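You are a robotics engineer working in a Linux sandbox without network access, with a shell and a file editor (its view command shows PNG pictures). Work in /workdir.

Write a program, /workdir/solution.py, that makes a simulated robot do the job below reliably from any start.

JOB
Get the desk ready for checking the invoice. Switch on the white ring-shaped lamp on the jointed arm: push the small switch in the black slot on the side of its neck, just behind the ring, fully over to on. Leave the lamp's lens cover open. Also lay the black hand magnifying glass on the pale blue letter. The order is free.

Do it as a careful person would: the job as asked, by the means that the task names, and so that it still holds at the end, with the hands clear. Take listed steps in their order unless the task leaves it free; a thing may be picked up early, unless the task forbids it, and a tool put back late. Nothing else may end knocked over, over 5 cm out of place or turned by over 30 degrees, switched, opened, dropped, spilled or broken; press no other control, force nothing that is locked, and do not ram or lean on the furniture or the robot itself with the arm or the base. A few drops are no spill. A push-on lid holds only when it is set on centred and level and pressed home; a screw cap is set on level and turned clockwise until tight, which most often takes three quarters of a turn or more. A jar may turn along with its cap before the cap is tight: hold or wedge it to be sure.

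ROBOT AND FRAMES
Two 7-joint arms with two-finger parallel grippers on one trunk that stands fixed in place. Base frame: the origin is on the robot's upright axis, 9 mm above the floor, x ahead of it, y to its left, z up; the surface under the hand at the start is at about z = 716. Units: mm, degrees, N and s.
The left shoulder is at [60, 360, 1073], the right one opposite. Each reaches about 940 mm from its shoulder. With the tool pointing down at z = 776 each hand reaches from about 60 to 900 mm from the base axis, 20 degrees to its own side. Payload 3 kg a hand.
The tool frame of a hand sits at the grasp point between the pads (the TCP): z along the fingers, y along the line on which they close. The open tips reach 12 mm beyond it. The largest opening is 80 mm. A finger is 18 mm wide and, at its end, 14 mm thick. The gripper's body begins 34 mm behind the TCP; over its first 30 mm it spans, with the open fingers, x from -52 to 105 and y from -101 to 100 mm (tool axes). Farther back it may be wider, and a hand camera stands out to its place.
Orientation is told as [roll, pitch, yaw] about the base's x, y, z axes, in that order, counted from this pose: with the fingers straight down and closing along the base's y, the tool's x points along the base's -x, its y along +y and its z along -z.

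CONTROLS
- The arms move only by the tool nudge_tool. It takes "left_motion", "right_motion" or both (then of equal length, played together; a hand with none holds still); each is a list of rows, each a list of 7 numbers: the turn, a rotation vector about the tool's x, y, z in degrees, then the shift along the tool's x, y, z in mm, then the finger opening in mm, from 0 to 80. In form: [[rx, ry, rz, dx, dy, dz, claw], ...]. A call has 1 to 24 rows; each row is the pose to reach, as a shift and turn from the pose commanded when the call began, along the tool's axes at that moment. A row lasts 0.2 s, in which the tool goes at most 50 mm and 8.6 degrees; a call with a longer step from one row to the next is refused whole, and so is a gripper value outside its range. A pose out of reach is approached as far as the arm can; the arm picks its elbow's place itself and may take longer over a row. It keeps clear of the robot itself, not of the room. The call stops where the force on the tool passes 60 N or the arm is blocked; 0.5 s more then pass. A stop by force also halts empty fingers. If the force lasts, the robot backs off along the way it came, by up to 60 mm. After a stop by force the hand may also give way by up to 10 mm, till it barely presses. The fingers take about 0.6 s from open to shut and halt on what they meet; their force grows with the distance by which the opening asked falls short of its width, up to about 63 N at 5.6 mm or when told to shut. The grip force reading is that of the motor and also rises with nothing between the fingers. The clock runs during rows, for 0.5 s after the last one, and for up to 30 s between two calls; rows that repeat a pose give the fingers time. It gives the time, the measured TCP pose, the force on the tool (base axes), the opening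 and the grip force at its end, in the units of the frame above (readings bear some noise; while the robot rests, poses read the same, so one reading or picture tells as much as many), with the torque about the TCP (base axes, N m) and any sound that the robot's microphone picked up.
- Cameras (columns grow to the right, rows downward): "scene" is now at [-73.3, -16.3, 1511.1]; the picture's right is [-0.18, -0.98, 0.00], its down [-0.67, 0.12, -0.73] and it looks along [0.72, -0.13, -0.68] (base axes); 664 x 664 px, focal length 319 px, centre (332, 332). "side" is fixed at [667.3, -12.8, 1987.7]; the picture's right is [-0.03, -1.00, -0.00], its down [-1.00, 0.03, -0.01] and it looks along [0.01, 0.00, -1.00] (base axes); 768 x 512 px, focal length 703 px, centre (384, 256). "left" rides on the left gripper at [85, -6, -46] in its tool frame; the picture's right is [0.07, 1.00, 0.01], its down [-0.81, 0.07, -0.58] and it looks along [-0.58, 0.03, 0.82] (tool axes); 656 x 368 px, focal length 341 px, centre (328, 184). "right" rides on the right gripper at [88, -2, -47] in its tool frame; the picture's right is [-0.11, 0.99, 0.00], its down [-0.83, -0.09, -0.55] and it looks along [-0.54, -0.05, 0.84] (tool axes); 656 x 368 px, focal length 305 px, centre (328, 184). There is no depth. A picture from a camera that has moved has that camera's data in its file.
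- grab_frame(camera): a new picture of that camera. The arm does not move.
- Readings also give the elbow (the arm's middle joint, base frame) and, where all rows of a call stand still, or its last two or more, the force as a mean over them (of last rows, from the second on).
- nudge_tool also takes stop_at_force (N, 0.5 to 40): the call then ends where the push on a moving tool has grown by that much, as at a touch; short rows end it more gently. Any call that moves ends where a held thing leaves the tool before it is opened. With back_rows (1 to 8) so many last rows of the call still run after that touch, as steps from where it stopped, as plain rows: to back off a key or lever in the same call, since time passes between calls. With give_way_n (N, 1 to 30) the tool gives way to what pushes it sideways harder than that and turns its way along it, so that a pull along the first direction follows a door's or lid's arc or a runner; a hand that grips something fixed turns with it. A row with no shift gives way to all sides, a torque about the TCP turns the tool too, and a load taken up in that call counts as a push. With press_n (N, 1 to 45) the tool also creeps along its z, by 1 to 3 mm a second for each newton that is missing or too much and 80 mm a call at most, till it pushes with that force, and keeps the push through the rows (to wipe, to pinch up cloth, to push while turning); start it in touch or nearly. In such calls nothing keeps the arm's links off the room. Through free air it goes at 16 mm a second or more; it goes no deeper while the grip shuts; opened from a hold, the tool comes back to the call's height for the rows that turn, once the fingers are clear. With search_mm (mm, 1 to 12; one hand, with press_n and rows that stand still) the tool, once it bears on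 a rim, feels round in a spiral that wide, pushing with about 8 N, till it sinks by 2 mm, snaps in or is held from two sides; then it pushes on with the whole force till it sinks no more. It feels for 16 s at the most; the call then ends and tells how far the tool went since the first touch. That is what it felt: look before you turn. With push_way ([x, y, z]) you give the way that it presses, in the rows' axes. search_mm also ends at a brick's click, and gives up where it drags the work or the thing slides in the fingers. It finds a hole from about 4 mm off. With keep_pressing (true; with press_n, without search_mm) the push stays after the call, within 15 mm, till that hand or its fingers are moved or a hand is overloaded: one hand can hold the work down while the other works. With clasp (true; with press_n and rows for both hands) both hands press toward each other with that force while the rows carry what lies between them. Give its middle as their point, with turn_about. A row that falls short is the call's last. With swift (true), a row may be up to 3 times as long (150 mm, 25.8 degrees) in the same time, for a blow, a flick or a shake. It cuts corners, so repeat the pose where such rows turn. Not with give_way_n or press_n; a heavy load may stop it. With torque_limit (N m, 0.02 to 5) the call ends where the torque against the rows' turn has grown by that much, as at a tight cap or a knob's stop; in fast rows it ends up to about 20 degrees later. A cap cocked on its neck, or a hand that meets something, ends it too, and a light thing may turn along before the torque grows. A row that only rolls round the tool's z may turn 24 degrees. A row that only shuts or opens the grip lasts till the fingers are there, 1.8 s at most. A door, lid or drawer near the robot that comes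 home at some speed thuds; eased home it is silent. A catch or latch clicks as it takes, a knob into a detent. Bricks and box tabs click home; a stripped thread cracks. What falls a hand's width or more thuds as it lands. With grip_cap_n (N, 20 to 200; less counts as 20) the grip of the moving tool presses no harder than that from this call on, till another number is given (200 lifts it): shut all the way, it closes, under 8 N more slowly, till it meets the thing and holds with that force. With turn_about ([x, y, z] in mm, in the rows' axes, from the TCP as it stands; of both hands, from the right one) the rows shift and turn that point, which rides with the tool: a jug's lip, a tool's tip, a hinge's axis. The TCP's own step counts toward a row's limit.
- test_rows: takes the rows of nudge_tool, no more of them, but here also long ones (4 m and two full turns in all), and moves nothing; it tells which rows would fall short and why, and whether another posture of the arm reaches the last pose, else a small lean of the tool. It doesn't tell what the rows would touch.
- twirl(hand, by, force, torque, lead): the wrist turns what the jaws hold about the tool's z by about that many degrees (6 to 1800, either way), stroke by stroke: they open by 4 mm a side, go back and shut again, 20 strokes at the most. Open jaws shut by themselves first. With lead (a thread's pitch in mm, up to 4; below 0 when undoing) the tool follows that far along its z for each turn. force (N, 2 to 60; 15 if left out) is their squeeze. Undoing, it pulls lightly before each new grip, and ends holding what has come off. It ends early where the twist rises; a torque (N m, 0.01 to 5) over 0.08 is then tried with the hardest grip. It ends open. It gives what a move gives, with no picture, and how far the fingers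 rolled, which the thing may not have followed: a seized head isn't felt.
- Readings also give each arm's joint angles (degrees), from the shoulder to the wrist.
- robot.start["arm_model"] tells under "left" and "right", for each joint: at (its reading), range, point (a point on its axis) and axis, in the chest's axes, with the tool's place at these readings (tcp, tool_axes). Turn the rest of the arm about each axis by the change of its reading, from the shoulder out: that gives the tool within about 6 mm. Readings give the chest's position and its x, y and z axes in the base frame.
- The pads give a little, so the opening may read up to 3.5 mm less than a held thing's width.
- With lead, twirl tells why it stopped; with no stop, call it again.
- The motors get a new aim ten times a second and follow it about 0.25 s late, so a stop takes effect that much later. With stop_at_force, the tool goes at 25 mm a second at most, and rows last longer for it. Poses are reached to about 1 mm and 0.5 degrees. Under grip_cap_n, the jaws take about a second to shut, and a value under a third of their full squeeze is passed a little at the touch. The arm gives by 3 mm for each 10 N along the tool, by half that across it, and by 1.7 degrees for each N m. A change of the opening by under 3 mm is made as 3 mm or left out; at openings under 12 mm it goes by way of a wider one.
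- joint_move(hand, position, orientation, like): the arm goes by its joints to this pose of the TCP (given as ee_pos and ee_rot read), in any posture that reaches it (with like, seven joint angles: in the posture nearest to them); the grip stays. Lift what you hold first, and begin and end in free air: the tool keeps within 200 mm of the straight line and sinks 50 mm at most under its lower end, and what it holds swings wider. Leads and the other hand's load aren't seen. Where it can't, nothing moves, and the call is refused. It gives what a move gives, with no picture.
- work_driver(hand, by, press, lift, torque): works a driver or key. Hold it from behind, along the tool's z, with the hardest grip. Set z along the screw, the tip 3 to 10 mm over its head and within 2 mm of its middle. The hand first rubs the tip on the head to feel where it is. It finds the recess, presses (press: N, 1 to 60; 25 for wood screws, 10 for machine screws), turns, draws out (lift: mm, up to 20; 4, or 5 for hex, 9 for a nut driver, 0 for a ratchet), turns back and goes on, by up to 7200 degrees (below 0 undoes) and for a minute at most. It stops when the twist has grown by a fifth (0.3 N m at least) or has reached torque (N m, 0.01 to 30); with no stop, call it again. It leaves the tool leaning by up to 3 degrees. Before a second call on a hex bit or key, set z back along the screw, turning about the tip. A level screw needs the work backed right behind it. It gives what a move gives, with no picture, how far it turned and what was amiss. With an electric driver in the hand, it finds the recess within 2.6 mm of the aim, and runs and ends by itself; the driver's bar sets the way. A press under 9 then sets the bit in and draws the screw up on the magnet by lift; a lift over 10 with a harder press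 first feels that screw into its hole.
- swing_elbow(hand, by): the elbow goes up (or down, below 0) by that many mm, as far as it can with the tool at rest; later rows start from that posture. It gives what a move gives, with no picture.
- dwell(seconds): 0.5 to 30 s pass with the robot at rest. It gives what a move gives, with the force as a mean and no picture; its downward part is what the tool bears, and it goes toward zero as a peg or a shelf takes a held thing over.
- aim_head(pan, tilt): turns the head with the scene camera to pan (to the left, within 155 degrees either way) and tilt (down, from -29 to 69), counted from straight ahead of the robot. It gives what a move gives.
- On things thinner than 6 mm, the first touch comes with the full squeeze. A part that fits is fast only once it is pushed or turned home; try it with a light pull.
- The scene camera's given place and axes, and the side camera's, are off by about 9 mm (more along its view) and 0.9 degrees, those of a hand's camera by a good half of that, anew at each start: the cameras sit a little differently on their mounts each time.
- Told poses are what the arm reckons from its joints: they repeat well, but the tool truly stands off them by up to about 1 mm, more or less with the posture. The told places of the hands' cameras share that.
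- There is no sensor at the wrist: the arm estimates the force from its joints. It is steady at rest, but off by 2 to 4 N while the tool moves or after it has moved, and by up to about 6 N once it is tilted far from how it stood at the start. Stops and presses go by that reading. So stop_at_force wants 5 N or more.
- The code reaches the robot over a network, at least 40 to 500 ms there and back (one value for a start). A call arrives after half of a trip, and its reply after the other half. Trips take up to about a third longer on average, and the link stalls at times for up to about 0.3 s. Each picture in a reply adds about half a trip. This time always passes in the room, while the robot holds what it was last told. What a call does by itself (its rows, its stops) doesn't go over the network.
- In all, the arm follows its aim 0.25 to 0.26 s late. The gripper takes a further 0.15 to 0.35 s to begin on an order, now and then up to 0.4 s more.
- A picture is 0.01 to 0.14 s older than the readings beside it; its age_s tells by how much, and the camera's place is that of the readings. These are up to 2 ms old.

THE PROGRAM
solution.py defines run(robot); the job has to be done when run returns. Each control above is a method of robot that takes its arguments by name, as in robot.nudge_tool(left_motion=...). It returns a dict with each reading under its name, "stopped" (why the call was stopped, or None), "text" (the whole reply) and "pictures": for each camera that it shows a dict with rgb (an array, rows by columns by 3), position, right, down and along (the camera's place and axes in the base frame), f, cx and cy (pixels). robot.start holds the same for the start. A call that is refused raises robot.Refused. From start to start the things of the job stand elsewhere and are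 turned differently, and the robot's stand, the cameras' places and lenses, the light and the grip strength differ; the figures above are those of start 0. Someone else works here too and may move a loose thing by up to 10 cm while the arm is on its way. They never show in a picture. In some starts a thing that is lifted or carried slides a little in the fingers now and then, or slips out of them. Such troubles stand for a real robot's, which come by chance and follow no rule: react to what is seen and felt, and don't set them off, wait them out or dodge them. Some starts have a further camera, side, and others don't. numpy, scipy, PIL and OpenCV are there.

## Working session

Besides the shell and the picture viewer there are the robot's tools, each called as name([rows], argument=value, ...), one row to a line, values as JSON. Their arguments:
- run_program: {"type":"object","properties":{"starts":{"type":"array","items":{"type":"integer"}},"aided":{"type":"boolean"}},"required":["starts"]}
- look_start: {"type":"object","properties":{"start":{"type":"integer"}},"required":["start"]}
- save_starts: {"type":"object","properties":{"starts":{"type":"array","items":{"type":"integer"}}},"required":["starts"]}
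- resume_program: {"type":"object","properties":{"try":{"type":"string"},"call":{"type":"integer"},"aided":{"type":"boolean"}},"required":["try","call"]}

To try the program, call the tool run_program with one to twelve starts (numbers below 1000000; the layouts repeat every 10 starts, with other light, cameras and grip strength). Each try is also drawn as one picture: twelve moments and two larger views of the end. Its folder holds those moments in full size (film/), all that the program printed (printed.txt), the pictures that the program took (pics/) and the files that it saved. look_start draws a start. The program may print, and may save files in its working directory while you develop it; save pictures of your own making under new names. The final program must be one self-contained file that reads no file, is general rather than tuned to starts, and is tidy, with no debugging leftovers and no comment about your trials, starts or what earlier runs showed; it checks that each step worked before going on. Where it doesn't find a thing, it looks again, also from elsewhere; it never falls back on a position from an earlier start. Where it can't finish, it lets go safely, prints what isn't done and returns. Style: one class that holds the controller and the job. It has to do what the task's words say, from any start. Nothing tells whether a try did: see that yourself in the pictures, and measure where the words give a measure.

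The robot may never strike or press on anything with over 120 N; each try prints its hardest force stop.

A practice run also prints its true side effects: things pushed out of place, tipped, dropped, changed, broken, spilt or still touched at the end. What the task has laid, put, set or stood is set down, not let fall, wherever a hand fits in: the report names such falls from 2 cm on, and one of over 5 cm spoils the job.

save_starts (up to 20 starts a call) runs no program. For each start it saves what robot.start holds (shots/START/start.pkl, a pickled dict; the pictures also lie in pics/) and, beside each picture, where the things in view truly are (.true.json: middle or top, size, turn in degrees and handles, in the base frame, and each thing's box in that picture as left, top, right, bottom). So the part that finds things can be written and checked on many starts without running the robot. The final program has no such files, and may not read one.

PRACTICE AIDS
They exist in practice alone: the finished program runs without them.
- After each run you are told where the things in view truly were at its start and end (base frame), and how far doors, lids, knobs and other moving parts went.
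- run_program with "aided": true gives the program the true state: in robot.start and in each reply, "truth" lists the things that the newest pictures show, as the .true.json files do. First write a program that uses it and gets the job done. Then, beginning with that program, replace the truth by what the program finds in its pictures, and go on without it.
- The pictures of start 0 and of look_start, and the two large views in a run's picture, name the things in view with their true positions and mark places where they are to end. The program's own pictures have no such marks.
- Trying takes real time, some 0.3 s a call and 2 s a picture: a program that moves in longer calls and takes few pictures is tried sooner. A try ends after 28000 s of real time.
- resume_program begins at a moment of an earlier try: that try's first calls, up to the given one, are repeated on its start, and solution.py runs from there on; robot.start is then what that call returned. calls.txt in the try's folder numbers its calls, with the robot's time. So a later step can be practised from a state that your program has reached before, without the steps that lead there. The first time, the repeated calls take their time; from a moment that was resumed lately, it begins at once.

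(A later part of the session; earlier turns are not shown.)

```bash
cd /workdir && cat > t1.py <<'E'
import pickle,json,glob,numpy as np
for s in range(20):
    d=pickle.load(open(f'shots/{s}/start.pkl','rb'))
    T={}
    for f in glob.glob(f'shots/{s}/pics/*.true.json'):
        for t in json.load(open(f))['things']: T[t['name']]=t
    print('==',s,list(d['pictures']),d['left_ee_pos'],d['left_ee_rot'],d['right_ee_pos'],d['right_ee_rot'],d['head pan, tilt'],d['chest position'],[round(p['f']) for p in d['pictures'].values()])
    for n,t in T.items():
        print('  ',n,{k:v for k,v in t.items() if k not in('name','box','moves')})
E
python3 t1.py
```

```text
== 0 ['scene', 'right', 'left', 'side'] [610.6, 265.4, 1233.3] [0.0, 0.0, 0.0] [509.3, -276.1, 1284.8] [0.0, -0.1, 0.1] [-10.2, 43.1] [-0.1, -0.0, 1073.0] [319, 305, 341, 703]
   magnifier lamp switch {'centre': [832.0, 176.0, 1076.0], 'handles': [[831.0, 177.0, 1076.0]], 'axis': [-0.37, -0.26, -0.89], 'now': 0.0, 'shut_open': [0.0, 14.0]}
   magnifying glass {'centre': [503.0, -452.0, 725.0], 'size': [178.0, 88.0, 17.0], 'yaw': 75.0, 'tilt': 0, 'foot_top_z': [716.0, 733.0], 'handles': [[492.0, -496.0, 725.0]]}
   blue letter {'centre': [764.0, -176.0, 719.0], 'size': [162.0, 114.0, 4.0], 'yaw': -2.0, 'tilt': 0, 'foot_top_z': [716.0, 721.0]}
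   magnifier lamp lens cover {'centre': [761.0, 87.0, 1067.0], 'handles': [[718.0, 56.0, 1115.0]], 'axis': [-0.57, 0.82, 0.0], 'pivot': [804.0, 117.0, 1022.0], 'now': 104.6, 'shut_open': [0.0, 110.0]}
   magnifier lamp head {'centre': [806.0, 119.0, 965.0], 'handles': [[767.0, 91.0, 858.0]], 'axis': [0.57, -0.82, 0.0], 'pivot': [825.0, 132.0, 1141.0], 'now': 10.0, 'shut_open': [-80.0, 40.0]}
   magnifier lamp upper arm {'centre': [973.0, 236.0, 1163.0], 'axis': [0.57, -0.82, 0.0], 'pivot': [1039.0, 282.0, 1171.0], 'now': -15.0, 'shut_open': [-15.0, 85.0]}
   letter scale pan {'centre': [769.0, 167.0, 839.0], 'axis': [0.05, -0.01, -1.0], 'now': 35.6, 'shut_open': [-2.0, 52.0]}
== 1 ['scene', 'right', 'left', 'side'] [491.3, 686.8, 1282.1] [0.0, 0.1, 0.1] [492.3, -266.8, 1288.4] [0.0, 0.0, 0.0] [-2.7, 29.2] [0.0, 0.1, 1072.9] [314, 343, 294, 569]
   magnifier lamp switch {'centre': [875.0, 113.0, 1087.0], 'handles': [[874.0, 114.0, 1087.0]], 'axis': [-0.36, -0.28, -0.89], 'now': 0.0, 'shut_open': [0.0, 14.0]}
   magnifying glass {'centre': [667.0, -386.0, 737.0], 'size': [176.0, 87.0, 19.0], 'yaw': 98.0, 'tilt': 0, 'foot_top_z': [727.0, 746.0], 'handles': [[673.0, -430.0, 736.0]]}
   blue letter {'centre': [808.0, -316.0, 730.0], 'size': [162.0, 114.0, 4.0], 'yaw': -7.0, 'tilt': 1, 'foot_top_z': [727.0, 733.0]}
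== 2 ['scene', 'right', 'left', 'side'] [629.0, 257.6, 1276.5] [0.0, -0.1, -0.1] [469.8, -120.5, 1241.4] [0.0, 0.0, 0.0] [2.7, 34.6] [-0.0, 0.0, 1072.9] [294, 316, 355, 703]
   magnifier lamp switch {'centre': [801.0, 269.0, 1079.0], 'handles': [[800.0, 270.0, 1079.0]], 'axis': [-0.34, -0.3, -0.89], 'now': 0.0, 'shut_open': [0.0, 14.0]}
   magnifying glass {'centre': [533.0, -310.0, 729.0], 'size': [193.0, 80.0, 18.0], 'yaw': 1.0, 'tilt': 0, 'foot_top_z': [720.0, 737.0], 'handles': [[484.0, -310.0, 728.0]]}
   blue letter {'centre': [765.0, -128.0, 722.0], 'size': [162.0, 114.0, 4.0], 'yaw': -92.0, 'tilt': 1, 'foot_top_z': [720.0, 725.0]}
   magnifier lamp lens cover {'centre': [740.0, 171.0, 1070.0], 'handles': [[701.0, 135.0, 1117.0]], 'axis': [-0.67, 0.75, 0.0], 'pivot': [781.0, 207.0, 1025.0], 'now': 103.6, 'shut_open': [0.0, 110.0]}
   magnifier lamp upper arm {'centre': [934.0, 344.0, 1166.0], 'axis': [0.67, -0.75, 0.0], 'pivot': [995.0, 398.0, 1175.0], 'now': -15.0, 'shut_open': [-15.0, 85.0]}
   magnifier lamp head {'centre': [783.0, 208.0, 969.0], 'handles': [[747.0, 176.0, 862.0]], 'axis': [0.67, -0.75, 0.0], 'pivot': [800.0, 224.0, 1145.0], 'now': 10.0, 'shut_open': [-80.0, 40.0]}
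   letter scale pan {'centre': [740.0, 247.0, 843.0], 'axis': [0.04, 0.0, -1.0], 'now': 35.9, 'shut_open': [-2.0, 52.0]}
== 3 ['scene', 'right', 'left', 'side'] [421.9, 298.3, 1231.4] [-0.1, 0.1, 0.0] [556.9, -173.8, 1287.2] [-0.1, 0.0, -0.1] [-1.0, 50.3] [-0.0, -0.2, 1073.0] [267, 353, 315, 703]
   magnifier lamp switch {'centre': [815.0, 272.0, 1089.0], 'handles': [[814.0, 273.0, 1089.0]], 'axis': [-0.34, -0.3, -0.89], 'now': 0.0, 'shut_open': [0.0, 14.0]}
   magnifying glass {'centre': [565.0, 26.0, 738.0], 'size': [178.0, 81.0, 18.0], 'yaw': -82.0, 'tilt': 0, 'foot_top_z': [729.0, 747.0], 'handles': [[558.0, 71.0, 738.0]]}
   blue letter {'centre': [780.0, -110.0, 732.0], 'size': [162.0, 114.0, 4.0], 'yaw': -89.0, 'tilt': 0, 'foot_top_z': [729.0, 734.0]}
   magnifier lamp lens cover {'centre': [751.0, 171.0, 1074.0], 'handles': [[709.0, 133.0, 1116.0]], 'axis': [-0.67, 0.75, 0.0], 'pivot': [794.0, 210.0, 1034.0], 'now': 98.2, 'shut_open': [0.0, 110.0]}
== 4 ['scene', 'right', 'left', 'side'] [479.4, -75.0, 1266.7] [0.0, 0.0, 0.1] [330.4, -495.0, 1269.4] [0.0, 0.1, 0.0] [-43.6, 42.7] [0.1, 0.1, 1073.0] [303, 345, 328, 413]
   magnifying glass {'centre': [167.0, -816.0, 738.0], 'size': [197.0, 88.0, 18.0], 'yaw': -139.0, 'tilt': 0, 'foot_top_z': [729.0, 747.0], 'handles': [[204.0, -784.0, 738.0]]}
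   blue letter {'centre': [394.0, -767.0, 732.0], 'size': [162.0, 114.0, 4.0], 'yaw': -36.0, 'tilt': 1, 'foot_top_z': [729.0, 735.0]}
   magnifier lamp lens cover {'centre': [627.0, -512.0, 1083.0], 'handles': [[577.0, -506.0, 1133.0]], 'axis': [0.11, 0.99, 0.0], 'pivot': [678.0, -517.0, 1035.0], 'now': 107.0, 'shut_open': [0.0, 110.0]}
== 5 ['scene', 'right', 'left', 'side'] [494.5, 280.3, 1301.1] [0.0, 0.0, 0.0] [478.8, -79.3, 1306.0] [0.0, 0.1, 0.0] [2.9, 49.0] [-0.0, 0.0, 1073.0] [247, 334, 354, 703]
   magnifier lamp switch {'centre': [695.0, 299.0, 1087.0], 'handles': [[695.0, 300.0, 1087.0]], 'axis': [-0.36, -0.28, -0.89], 'now': 0.0, 'shut_open': [0.0, 14.0]}
   magnifying glass {'centre': [404.0, -172.0, 737.0], 'size': [181.0, 79.0, 19.0], 'yaw': 153.0, 'tilt': 0, 'foot_top_z': [727.0, 747.0], 'handles': [[445.0, -192.0, 737.0]]}
   blue letter {'centre': [653.0, -80.0, 730.0], 'size': [162.0, 114.0, 4.0], 'yaw': 89.0, 'tilt': 1, 'foot_top_z': [727.0, 733.0]}
   magnifier lamp lens cover {'centre': [630.0, 205.0, 1078.0], 'handles': [[588.0, 172.0, 1126.0]], 'axis': [-0.62, 0.78, 0.0], 'pivot': [671.0, 238.0, 1033.0], 'now': 104.3, 'shut_open': [0.0, 110.0]}
   magnifier lamp upper arm {'centre': [833.0, 367.0, 1174.0], 'axis': [0.62, -0.78, 0.0], 'pivot': [896.0, 417.0, 1183.0], 'now': -15.0, 'shut_open': [-15.0, 85.0]}
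   magnifier lamp head {'centre': [674.0, 240.0, 976.0], 'handles': [[636.0, 210.0, 869.0]], 'axis': [0.62, -0.78, 0.0], 'pivot': [692.0, 254.0, 1152.0], 'now': 10.0, 'shut_open': [-80.0, 40.0]}
== 6 ['scene', 'right', 'left', 'side'] [632.8, 256.8, 1241.9] [0.0, 0.0, 0.0] [606.5, -144.9, 1233.0] [-0.2, 0.1, 0.0] [0.7, 42.6] [-0.1, 0.1, 1072.9] [330, 345, 345, 703]
   magnifier lamp switch {'centre': [809.0, 219.0, 1080.0], 'handles': [[808.0, 220.0, 1080.0]], 'axis': [-0.36, -0.28, -0.89], 'now': 0.0, 'shut_open': [0.0, 14.0]}
   magnifying glass {'centre': [504.0, -233.0, 730.0], 'size': [195.0, 86.0, 19.0], 'yaw': 31.0, 'tilt': 0, 'foot_top_z': [721.0, 740.0], 'handles': [[462.0, -258.0, 730.0]]}
   blue letter {'centre': [741.0, -148.0, 723.0], 'size': [162.0, 114.0, 4.0], 'yaw': -89.0, 'tilt': 0, 'foot_top_z': [721.0, 726.0]}
   magnifier lamp lens cover {'centre': [742.0, 124.0, 1070.0], 'handles': [[699.0, 90.0, 1115.0]], 'axis': [-0.62, 0.78, 0.0], 'pivot': [785.0, 158.0, 1026.0], 'now': 102.1, 'shut_open': [0.0, 110.0]}
   magnifier lamp upper arm {'centre': [947.0, 286.0, 1167.0], 'axis': [0.62, -0.78, 0.0], 'pivot': [1010.0, 336.0, 1176.0], 'now': -15.0, 'shut_open': [-15.0, 85.0]}
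   magnifier lamp head {'centre': [787.0, 160.0, 970.0], 'handles': [[749.0, 130.0, 863.0]], 'axis': [0.62, -0.78, 0.0], 'pivot': [805.0, 174.0, 1146.0], 'now': 10.0, 'shut_open': [-80.0, 40.0]}
   letter scale pan {'centre': [750.0, 205.0, 844.0], 'axis': [0.05, 0.0, -1.0], 'now': 35.5, 'shut_open': [-2.0, 52.0]}
== 7 ['scene', 'right', 'left', 'side'] [427.0, 294.1, 1263.1] [0.0, 0.1, -0.1] [557.7, -49.9, 1253.0] [0.0, 0.0, 0.0] [8.3, 43.5] [-0.0, 0.0, 1073.0] [328, 303, 327, 546]
   magnifier lamp switch {'centre': [667.0, 388.0, 1076.0], 'handles': [[666.0, 389.0, 1076.0]], 'axis': [-0.34, -0.3, -0.89], 'now': 0.0, 'shut_open': [0.0, 14.0]}
   magnifying glass {'centre': [446.0, -244.0, 726.0], 'size': [178.0, 85.0, 18.0], 'yaw': 95.0, 'tilt': 0, 'foot_top_z': [716.0, 735.0], 'handles': [[450.0, -289.0, 725.0]]}
   blue letter {'centre': [648.0, 23.0, 719.0], 'size': [162.0, 114.0, 4.0], 'yaw': -76.0, 'tilt': 0, 'foot_top_z': [717.0, 722.0]}
   magnifier lamp lens cover {'centre': [606.0, 289.0, 1066.0], 'handles': [[566.0, 253.0, 1112.0]], 'axis': [-0.67, 0.74, 0.0], 'pivot': [647.0, 326.0, 1022.0], 'now': 102.4, 'shut_open': [0.0, 110.0]}
   magnifier lamp head {'centre': [649.0, 328.0, 966.0], 'handles': [[613.0, 296.0, 859.0]], 'axis': [0.67, -0.74, 0.0], 'pivot': [666.0, 344.0, 1142.0], 'now': 10.0, 'shut_open': [-80.0, 40.0]}
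   magnifier lamp upper arm {'centre': [800.0, 465.0, 1163.0], 'axis': [0.67, -0.74, 0.0], 'pivot': [860.0, 519.0, 1172.0], 'now': -15.0, 'shut_open': [-15.0, 85.0]}
== 8 ['scene', 'right', 'left', 'side'] [543.9, 167.7, 1226.7] [0.0, 0.0, 0.1] [611.3, -317.8, 1229.4] [-0.1, -0.1, -0.1] [-11.2, 35.0] [-0.1, 0.3, 1073.0] [342, 296, 319, 578]
   magnifier lamp switch {'centre': [900.0, 68.0, 1082.0], 'handles': [[899.0, 70.0, 1082.0]], 'axis': [-0.38, -0.25, -0.89], 'now': 0.0, 'shut_open': [0.0, 14.0]}
   magnifying glass {'centre': [579.0, -380.0, 731.0], 'size': [205.0, 87.0, 18.0], 'yaw': -148.0, 'tilt': 0, 'foot_top_z': [722.0, 740.0], 'handles': [[622.0, -353.0, 731.0]]}
   blue letter {'centre': [806.0, -308.0, 725.0], 'size': [162.0, 114.0, 4.0], 'yaw': -94.0, 'tilt': 0, 'foot_top_z': [722.0, 727.0]}
   magnifier lamp lens cover {'centre': [826.0, -19.0, 1073.0], 'handles': [[782.0, -48.0, 1121.0]], 'axis': [-0.55, 0.84, 0.0], 'pivot': [870.0, 10.0, 1027.0], 'now': 104.4, 'shut_open': [0.0, 110.0]}
   magnifier lamp head {'centre': [873.0, 12.0, 971.0], 'handles': [[832.0, -15.0, 864.0]], 'axis': [0.55, -0.84, 0.0], 'pivot': [892.0, 24.0, 1147.0], 'now': 10.0, 'shut_open': [-80.0, 40.0]}
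== 9 ['scene', 'right', 'left', 'side'] [454.3, 305.4, 1237.4] [0.0, 0.0, 0.0] [631.4, -150.4, 1214.6] [-0.1, 0.0, 0.0] [0.1, 37.9] [0.0, 0.0, 1072.8] [322, 291, 344, 675]
   magnifier lamp switch {'centre': [813.0, 315.0, 1076.0], 'handles': [[812.0, 316.0, 1076.0]], 'axis': [-0.35, -0.29, -0.89], 'now': 0.0, 'shut_open': [0.0, 14.0]}
   magnifying glass {'centre': [535.0, -235.0, 726.0], 'size': [177.0, 82.0, 18.0], 'yaw': 31.0, 'tilt': 0, 'foot_top_z': [717.0, 735.0], 'handles': [[497.0, -258.0, 725.0]]}
   blue letter {'centre': [761.0, -125.0, 720.0], 'size': [162.0, 114.0, 4.0], 'yaw': -3.0, 'tilt': 1, 'foot_top_z': [717.0, 722.0]}
   magnifier lamp lens cover {'centre': [747.0, 216.0, 1062.0], 'handles': [[703.0, 179.0, 1104.0]], 'axis': [-0.65, 0.76, 0.0], 'pivot': [791.0, 253.0, 1022.0], 'now': 98.6, 'shut_open': [0.0, 110.0]}
   magnifier lamp head {'centre': [793.0, 255.0, 966.0], 'handles': [[756.0, 224.0, 859.0]], 'axis': [0.65, -0.76, 0.0], 'pivot': [811.0, 270.0, 1142.0], 'now': 10.0, 'shut_open': [-80.0, 40.0]}
== 10 ['scene', 'right', 'left', 'side'] [549.2, 158.1, 1246.2] [0.0, 0.0, 0.0] [580.3, -327.3, 1243.2] [0.0, 0.0, 0.0] [-11.9, 42.6] [-0.1, 0.0, 1073.0] [256, 342, 306, 703]
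   magnifier lamp switch {'centre': [833.0, 175.0, 1076.0], 'handles': [[832.0, 176.0, 1076.0]], 'axis': [-0.37, -0.26, -0.89], 'now': 0.0, 'shut_open': [0.0, 14.0]}
   magnifying glass {'centre': [503.0, -453.0, 725.0], 'size': [178.0, 88.0, 17.0], 'yaw': 75.0, 'tilt': 0, 'foot_top_z': [716.0, 733.0], 'handles': [[492.0, -496.0, 725.0]]}
   blue letter {'centre': [764.0, -176.0, 719.0], 'size': [162.0, 114.0, 4.0], 'yaw': -2.0, 'tilt': 0, 'foot_top_z': [716.0, 721.0]}
   magnifier lamp lens cover {'centre': [762.0, 85.0, 1067.0], 'handles': [[719.0, 54.0, 1115.0]], 'axis': [-0.58, 0.82, 0.0], 'pivot': [805.0, 115.0, 1022.0], 'now': 104.6, 'shut_open': [0.0, 110.0]}
   magnifier lamp head {'centre': [807.0, 117.0, 965.0], 'handles': [[768.0, 89.0, 858.0]], 'axis': [0.58, -0.82, 0.0], 'pivot': [826.0, 130.0, 1141.0], 'now': 10.0, 'shut_open': [-80.0, 40.0]}
   magnifier lamp upper arm {'centre': [974.0, 235.0, 1163.0], 'axis': [0.58, -0.82, 0.0], 'pivot': [1040.0, 282.0, 1171.0], 'now': -15.0, 'shut_open': [-15.0, 85.0]}
== 11 ['scene', 'right', 'left', 'side'] [514.4, 193.4, 1295.6] [0.0, 0.0, 0.0] [474.2, -257.2, 1284.4] [0.0, 0.1, 0.0] [-7.0, 42.3] [-0.1, -0.0, 1072.8] [283, 356, 324, 442]
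   magnifier lamp switch {'centre': [876.0, 112.0, 1087.0], 'handles': [[875.0, 113.0, 1087.0]], 'axis': [-0.36, -0.28, -0.89], 'now': 0.0, 'shut_open': [0.0, 14.0]}
   magnifying glass {'centre': [667.0, -386.0, 737.0], 'size': [176.0, 87.0, 19.0], 'yaw': 98.0, 'tilt': 0, 'foot_top_z': [727.0, 746.0], 'handles': [[673.0, -430.0, 736.0]]}
   blue letter {'centre': [808.0, -316.0, 730.0], 'size': [162.0, 114.0, 4.0], 'yaw': -7.0, 'tilt': 1, 'foot_top_z': [727.0, 733.0]}
   magnifier lamp lens cover {'centre': [809.0, 20.0, 1079.0], 'handles': [[767.0, -12.0, 1127.0]], 'axis': [-0.61, 0.79, 0.0], 'pivot': [850.0, 52.0, 1033.0], 'now': 104.9, 'shut_open': [0.0, 110.0]}
== 12 ['scene', 'right', 'left', 'side'] [530.1, 213.0, 1230.9] [0.0, 0.0, 0.0] [616.0, -163.8, 1217.5] [0.0, 0.0, 0.0] [3.3, 43.2] [-0.0, -0.0, 1072.9] [305, 284, 287, 618]
   magnifier lamp switch {'centre': [802.0, 268.0, 1079.0], 'handles': [[801.0, 269.0, 1079.0]], 'axis': [-0.34, -0.3, -0.89], 'now': 0.0, 'shut_open': [0.0, 14.0]}
   magnifying glass {'centre': [533.0, -309.0, 729.0], 'size': [193.0, 80.0, 18.0], 'yaw': 1.0, 'tilt': 0, 'foot_top_z': [720.0, 737.0], 'handles': [[484.0, -310.0, 728.0]]}
   blue letter {'centre': [765.0, -128.0, 722.0], 'size': [162.0, 114.0, 4.0], 'yaw': -92.0, 'tilt': 1, 'foot_top_z': [720.0, 725.0]}
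   magnifier lamp lens cover {'centre': [742.0, 170.0, 1070.0], 'handles': [[702.0, 134.0, 1117.0]], 'axis': [-0.67, 0.74, 0.0], 'pivot': [782.0, 205.0, 1025.0], 'now': 103.6, 'shut_open': [0.0, 110.0]}
   magnifier lamp head {'centre': [784.0, 207.0, 969.0], 'handles': [[748.0, 175.0, 862.0]], 'axis': [0.67, -0.74, 0.0], 'pivot': [801.0, 223.0, 1145.0], 'now': 10.0, 'shut_open': [-80.0, 40.0]}
   magnifier lamp upper arm {'centre': [935.0, 344.0, 1166.0], 'axis': [0.67, -0.74, 0.0], 'pivot': [995.0, 398.0, 1175.0], 'now': -15.0, 'shut_open': [-15.0, 85.0]}
   letter scale pan {'centre': [740.0, 247.0, 843.0], 'axis': [0.04, 0.0, -1.0], 'now': 35.9, 'shut_open': [-2.0, 52.0]}
== 13 ['scene', 'right', 'left', 'side'] [474.0, 328.8, 1273.0] [0.0, 0.0, 0.0] [545.9, -74.8, 1284.7] [0.0, 0.0, -0.1] [1.0, 46.4] [0.1, 0.0, 1073.0] [297, 309, 356, 703]
   magnifier lamp switch {'centre': [816.0, 271.0, 1089.0], 'handles': [[815.0, 272.0, 1089.0]], 'axis': [-0.34, -0.3, -0.89], 'now': 0.0, 'shut_open': [0.0, 14.0]}
   magnifying glass {'centre': [565.0, 27.0, 738.0], 'size': [178.0, 81.0, 18.0], 'yaw': -82.0, 'tilt': 0, 'foot_top_z': [729.0, 747.0], 'handles': [[558.0, 71.0, 738.0]]}
   blue letter {'centre': [780.0, -110.0, 732.0], 'size': [162.0, 114.0, 4.0], 'yaw': -89.0, 'tilt': 0, 'foot_top_z': [729.0, 734.0]}
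   magnifier lamp lens cover {'centre': [752.0, 171.0, 1074.0], 'handles': [[710.0, 132.0, 1116.0]], 'axis': [-0.67, 0.74, 0.0], 'pivot': [795.0, 209.0, 1034.0], 'now': 98.2, 'shut_open': [0.0, 110.0]}
== 14 ['scene', 'right', 'left', 'side'] [566.7, -14.6, 1226.2] [-0.1, 0.0, 0.0] [404.2, -441.9, 1277.0] [0.0, 0.1, 0.0] [-44.7, 31.7] [-0.1, -0.0, 1073.1] [274, 320, 308, 530]
   magnifier lamp switch {'centre': [738.0, -490.0, 1089.0], 'handles': [[738.0, -488.0, 1089.0]], 'axis': [-0.45, 0.05, -0.89], 'now': 0.0, 'shut_open': [0.0, 14.0]}
   magnifying glass {'centre': [167.0, -816.0, 738.0], 'size': [197.0, 88.0, 18.0], 'yaw': -139.0, 'tilt': 0, 'foot_top_z': [729.0, 747.0], 'handles': [[204.0, -784.0, 738.0]]}
   blue letter {'centre': [394.0, -767.0, 732.0], 'size': [162.0, 114.0, 4.0], 'yaw': -36.0, 'tilt': 1, 'foot_top_z': [729.0, 735.0]}
   magnifier lamp lens cover {'centre': [627.0, -511.0, 1083.0], 'handles': [[577.0, -505.0, 1133.0]], 'axis': [0.11, 0.99, 0.0], 'pivot': [678.0, -516.0, 1035.0], 'now': 107.0, 'shut_open': [0.0, 110.0]}
   magnifier lamp head {'centre': [681.0, -516.0, 978.0], 'handles': [[633.0, -511.0, 871.0]], 'axis': [-0.11, -0.99, 0.0], 'pivot': [704.0, -519.0, 1154.0], 'now': 10.0, 'shut_open': [-80.0, 40.0]}
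== 15 ['scene', 'right', 'left', 'side'] [417.8, 349.5, 1231.6] [0.0, 0.0, -0.1] [477.9, -88.0, 1309.4] [0.1, 0.0, -0.1] [12.5, 51.6] [0.0, 0.2, 1073.1] [290, 357, 310, 655]
   magnifier lamp switch {'centre': [696.0, 299.0, 1087.0], 'handles': [[695.0, 300.0, 1087.0]], 'axis': [-0.36, -0.28, -0.89], 'now': 0.0, 'shut_open': [0.0, 14.0]}
   magnifying glass {'centre': [404.0, -172.0, 737.0], 'size': [181.0, 79.0, 19.0], 'yaw': 153.0, 'tilt': 0, 'foot_top_z': [727.0, 747.0], 'handles': [[445.0, -192.0, 737.0]]}
   blue letter {'centre': [653.0, -80.0, 730.0], 'size': [162.0, 114.0, 4.0], 'yaw': 89.0, 'tilt': 1, 'foot_top_z': [727.0, 733.0]}
   magnifier lamp lens cover {'centre': [630.0, 205.0, 1078.0], 'handles': [[589.0, 172.0, 1126.0]], 'axis': [-0.62, 0.78, 0.0], 'pivot': [671.0, 238.0, 1033.0], 'now': 104.3, 'shut_open': [0.0, 110.0]}
   magnifier lamp head {'centre': [674.0, 240.0, 976.0], 'handles': [[636.0, 210.0, 869.0]], 'axis': [0.62, -0.78, 0.0], 'pivot': [692.0, 254.0, 1152.0], 'now': 10.0, 'shut_open': [-80.0, 40.0]}
   magnifier lamp upper arm {'centre': [833.0, 366.0, 1174.0], 'axis': [0.62, -0.78, 0.0], 'pivot': [896.0, 417.0, 1183.0], 'now': -15.0, 'shut_open': [-15.0, 85.0]}
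   letter scale pan {'centre': [633.0, 288.0, 851.0], 'axis': [0.04, 0.0, -1.0], 'now': 35.9, 'shut_open': [-2.0, 52.0]}
== 16 ['scene', 'right', 'left', 'side'] [345.6, 668.0, 1236.1] [0.0, 0.0, 0.0] [594.0, -261.0, 1260.7] [0.0, 0.0, 0.0] [5.9, 36.1] [0.0, -0.1, 1073.0] [256, 295, 359, 703]
   magnifier lamp switch {'centre': [809.0, 219.0, 1080.0], 'handles': [[808.0, 220.0, 1080.0]], 'axis': [-0.36, -0.28, -0.89], 'now': 0.0, 'shut_open': [0.0, 14.0]}
   magnifying glass {'centre': [504.0, -233.0, 730.0], 'size': [195.0, 86.0, 19.0], 'yaw': 31.0, 'tilt': 0, 'foot_top_z': [721.0, 740.0], 'handles': [[462.0, -258.0, 730.0]]}
   blue letter {'centre': [741.0, -148.0, 723.0], 'size': [162.0, 114.0, 4.0], 'yaw': -89.0, 'tilt': 0, 'foot_top_z': [721.0, 726.0]}
== 17 ['scene', 'right', 'left', 'side'] [520.2, 353.4, 1243.8] [0.0, 0.0, 0.0] [525.3, -93.4, 1266.6] [0.0, 0.1, 0.0] [4.8, 43.3] [0.0, 0.0, 1072.9] [300, 330, 318, 703]
   magnifier lamp switch {'centre': [668.0, 387.0, 1076.0], 'handles': [[667.0, 389.0, 1076.0]], 'axis': [-0.34, -0.3, -0.89], 'now': 0.0, 'shut_open': [0.0, 14.0]}
   magnifying glass {'centre': [446.0, -245.0, 726.0], 'size': [178.0, 85.0, 18.0], 'yaw': 95.0, 'tilt': 0, 'foot_top_z': [716.0, 735.0], 'handles': [[450.0, -289.0, 725.0]]}
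   blue letter {'centre': [649.0, 22.0, 719.0], 'size': [162.0, 114.0, 4.0], 'yaw': -76.0, 'tilt': 0, 'foot_top_z': [717.0, 722.0]}
   magnifier lamp lens cover {'centre': [607.0, 288.0, 1066.0], 'handles': [[567.0, 252.0, 1112.0]], 'axis': [-0.67, 0.74, 0.0], 'pivot': [647.0, 325.0, 1022.0], 'now': 102.4, 'shut_open': [0.0, 110.0]}
   magnifier lamp head {'centre': [650.0, 327.0, 966.0], 'handles': [[614.0, 295.0, 859.0]], 'axis': [0.67, -0.74, 0.0], 'pivot': [667.0, 343.0, 1142.0], 'now': 10.0, 'shut_open': [-80.0, 40.0]}
   magnifier lamp upper arm {'centre': [800.0, 464.0, 1163.0], 'axis': [0.67, -0.74, 0.0], 'pivot': [861.0, 518.0, 1172.0], 'now': -15.0, 'shut_open': [-15.0, 85.0]}
   letter scale pan {'centre': [610.0, 375.0, 840.0], 'axis': [0.05, 0.0, -1.0], 'now': 35.4, 'shut_open': [-2.0, 52.0]}
== 18 ['scene', 'right', 'left', 'side'] [403.4, 601.5, 1272.8] [0.0, 0.0, 0.0] [458.2, -263.2, 1263.2] [0.0, 0.1, 0.0] [-7.3, 36.0] [-0.0, -0.0, 1072.9] [302, 284, 324, 608]
   magnifier lamp switch {'centre': [900.0, 67.0, 1082.0], 'handles': [[900.0, 68.0, 1082.0]], 'axis': [-0.38, -0.25, -0.89], 'now': 0.0, 'shut_open': [0.0, 14.0]}
   magnifying glass {'centre': [579.0, -380.0, 731.0], 'size': [205.0, 87.0, 18.0], 'yaw': -148.0, 'tilt': 0, 'foot_top_z': [722.0, 740.0], 'handles': [[622.0, -353.0, 731.0]]}
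   blue letter {'centre': [806.0, -308.0, 725.0], 'size': [162.0, 114.0, 4.0], 'yaw': -94.0, 'tilt': 0, 'foot_top_z': [722.0, 727.0]}
== 19 ['scene', 'right', 'left', 'side'] [495.2, 297.4, 1242.0] [0.0, 0.0, 0.0] [601.7, -210.7, 1268.4] [0.0, 0.0, 0.0] [4.3, 49.3] [-0.3, 0.2, 1073.0] [306, 342, 289, 420]
   magnifier lamp switch {'centre': [813.0, 315.0, 1076.0], 'handles': [[812.0, 317.0, 1076.0]], 'axis': [-0.35, -0.29, -0.89], 'now': 0.0, 'shut_open': [0.0, 14.0]}
   magnifying glass {'centre': [535.0, -235.0, 726.0], 'size': [177.0, 82.0, 18.0], 'yaw': 31.0, 'tilt': 0, 'foot_top_z': [717.0, 735.0], 'handles': [[497.0, -258.0, 725.0]]}
   blue letter {'centre': [761.0, -125.0, 720.0], 'size': [162.0, 114.0, 4.0], 'yaw': -3.0, 'tilt': 1, 'foot_top_z': [717.0, 722.0]}
   magnifier lamp lens cover {'centre': [746.0, 217.0, 1062.0], 'handles': [[703.0, 180.0, 1104.0]], 'axis': [-0.64, 0.76, 0.0], 'pivot': [790.0, 254.0, 1022.0], 'now': 98.6, 'shut_open': [0.0, 110.0]}
   magnifier lamp head {'centre': [793.0, 256.0, 966.0], 'handles': [[756.0, 225.0, 859.0]], 'axis': [0.64, -0.76, 0.0], 'pivot': [810.0, 271.0, 1142.0], 'now': 10.0, 'shut_open': [-80.0, 40.0]}
```

```bash
cd /workdir && cat > mont.py <<'E'
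import sys,cv2,numpy as np
def mont(ims,cols,out,labels=None):
    h=max(i.shape[0] for i in ims);w=max(i.shape[1] for i in ims)
    rows=(len(ims)+cols-1)//cols
    M=np.zeros((rows*h,cols*w,3),np.uint8)
    for k,i in enumerate(ims):
        i=i.copy()
        if labels: cv2.putText(i,str(labels[k]),(4,16),0,0.55,(0,0,255),2)
        M[k//cols*h:k//cols*h+i.shape[0],k%cols*w:k%cols*w+i.shape[1]]=i
    cv2.imwrite(out,M)
E
mkdir -p v; python3 -c "
from mont import *
mont([cv2.resize(cv2.imread(f'shots/{s}/pics/000_side.png'),None,fx=.8,fy=.8,interpolation=cv2.INTER_AREA) for s in range(12)],3,'v/side.png',list(range(12)))
mont([cv2.imread(f'shots/{s}/pics/000_scene.png')[100:460] for s in range(12)],3,'v/scene.png',list(range(12)))
mont([cv2.imread(f'shots/{s}/pics/000_left.png') for s in range(12)],3,'v/left.png',list(range(12)))
"
```

```text
(no output)
```

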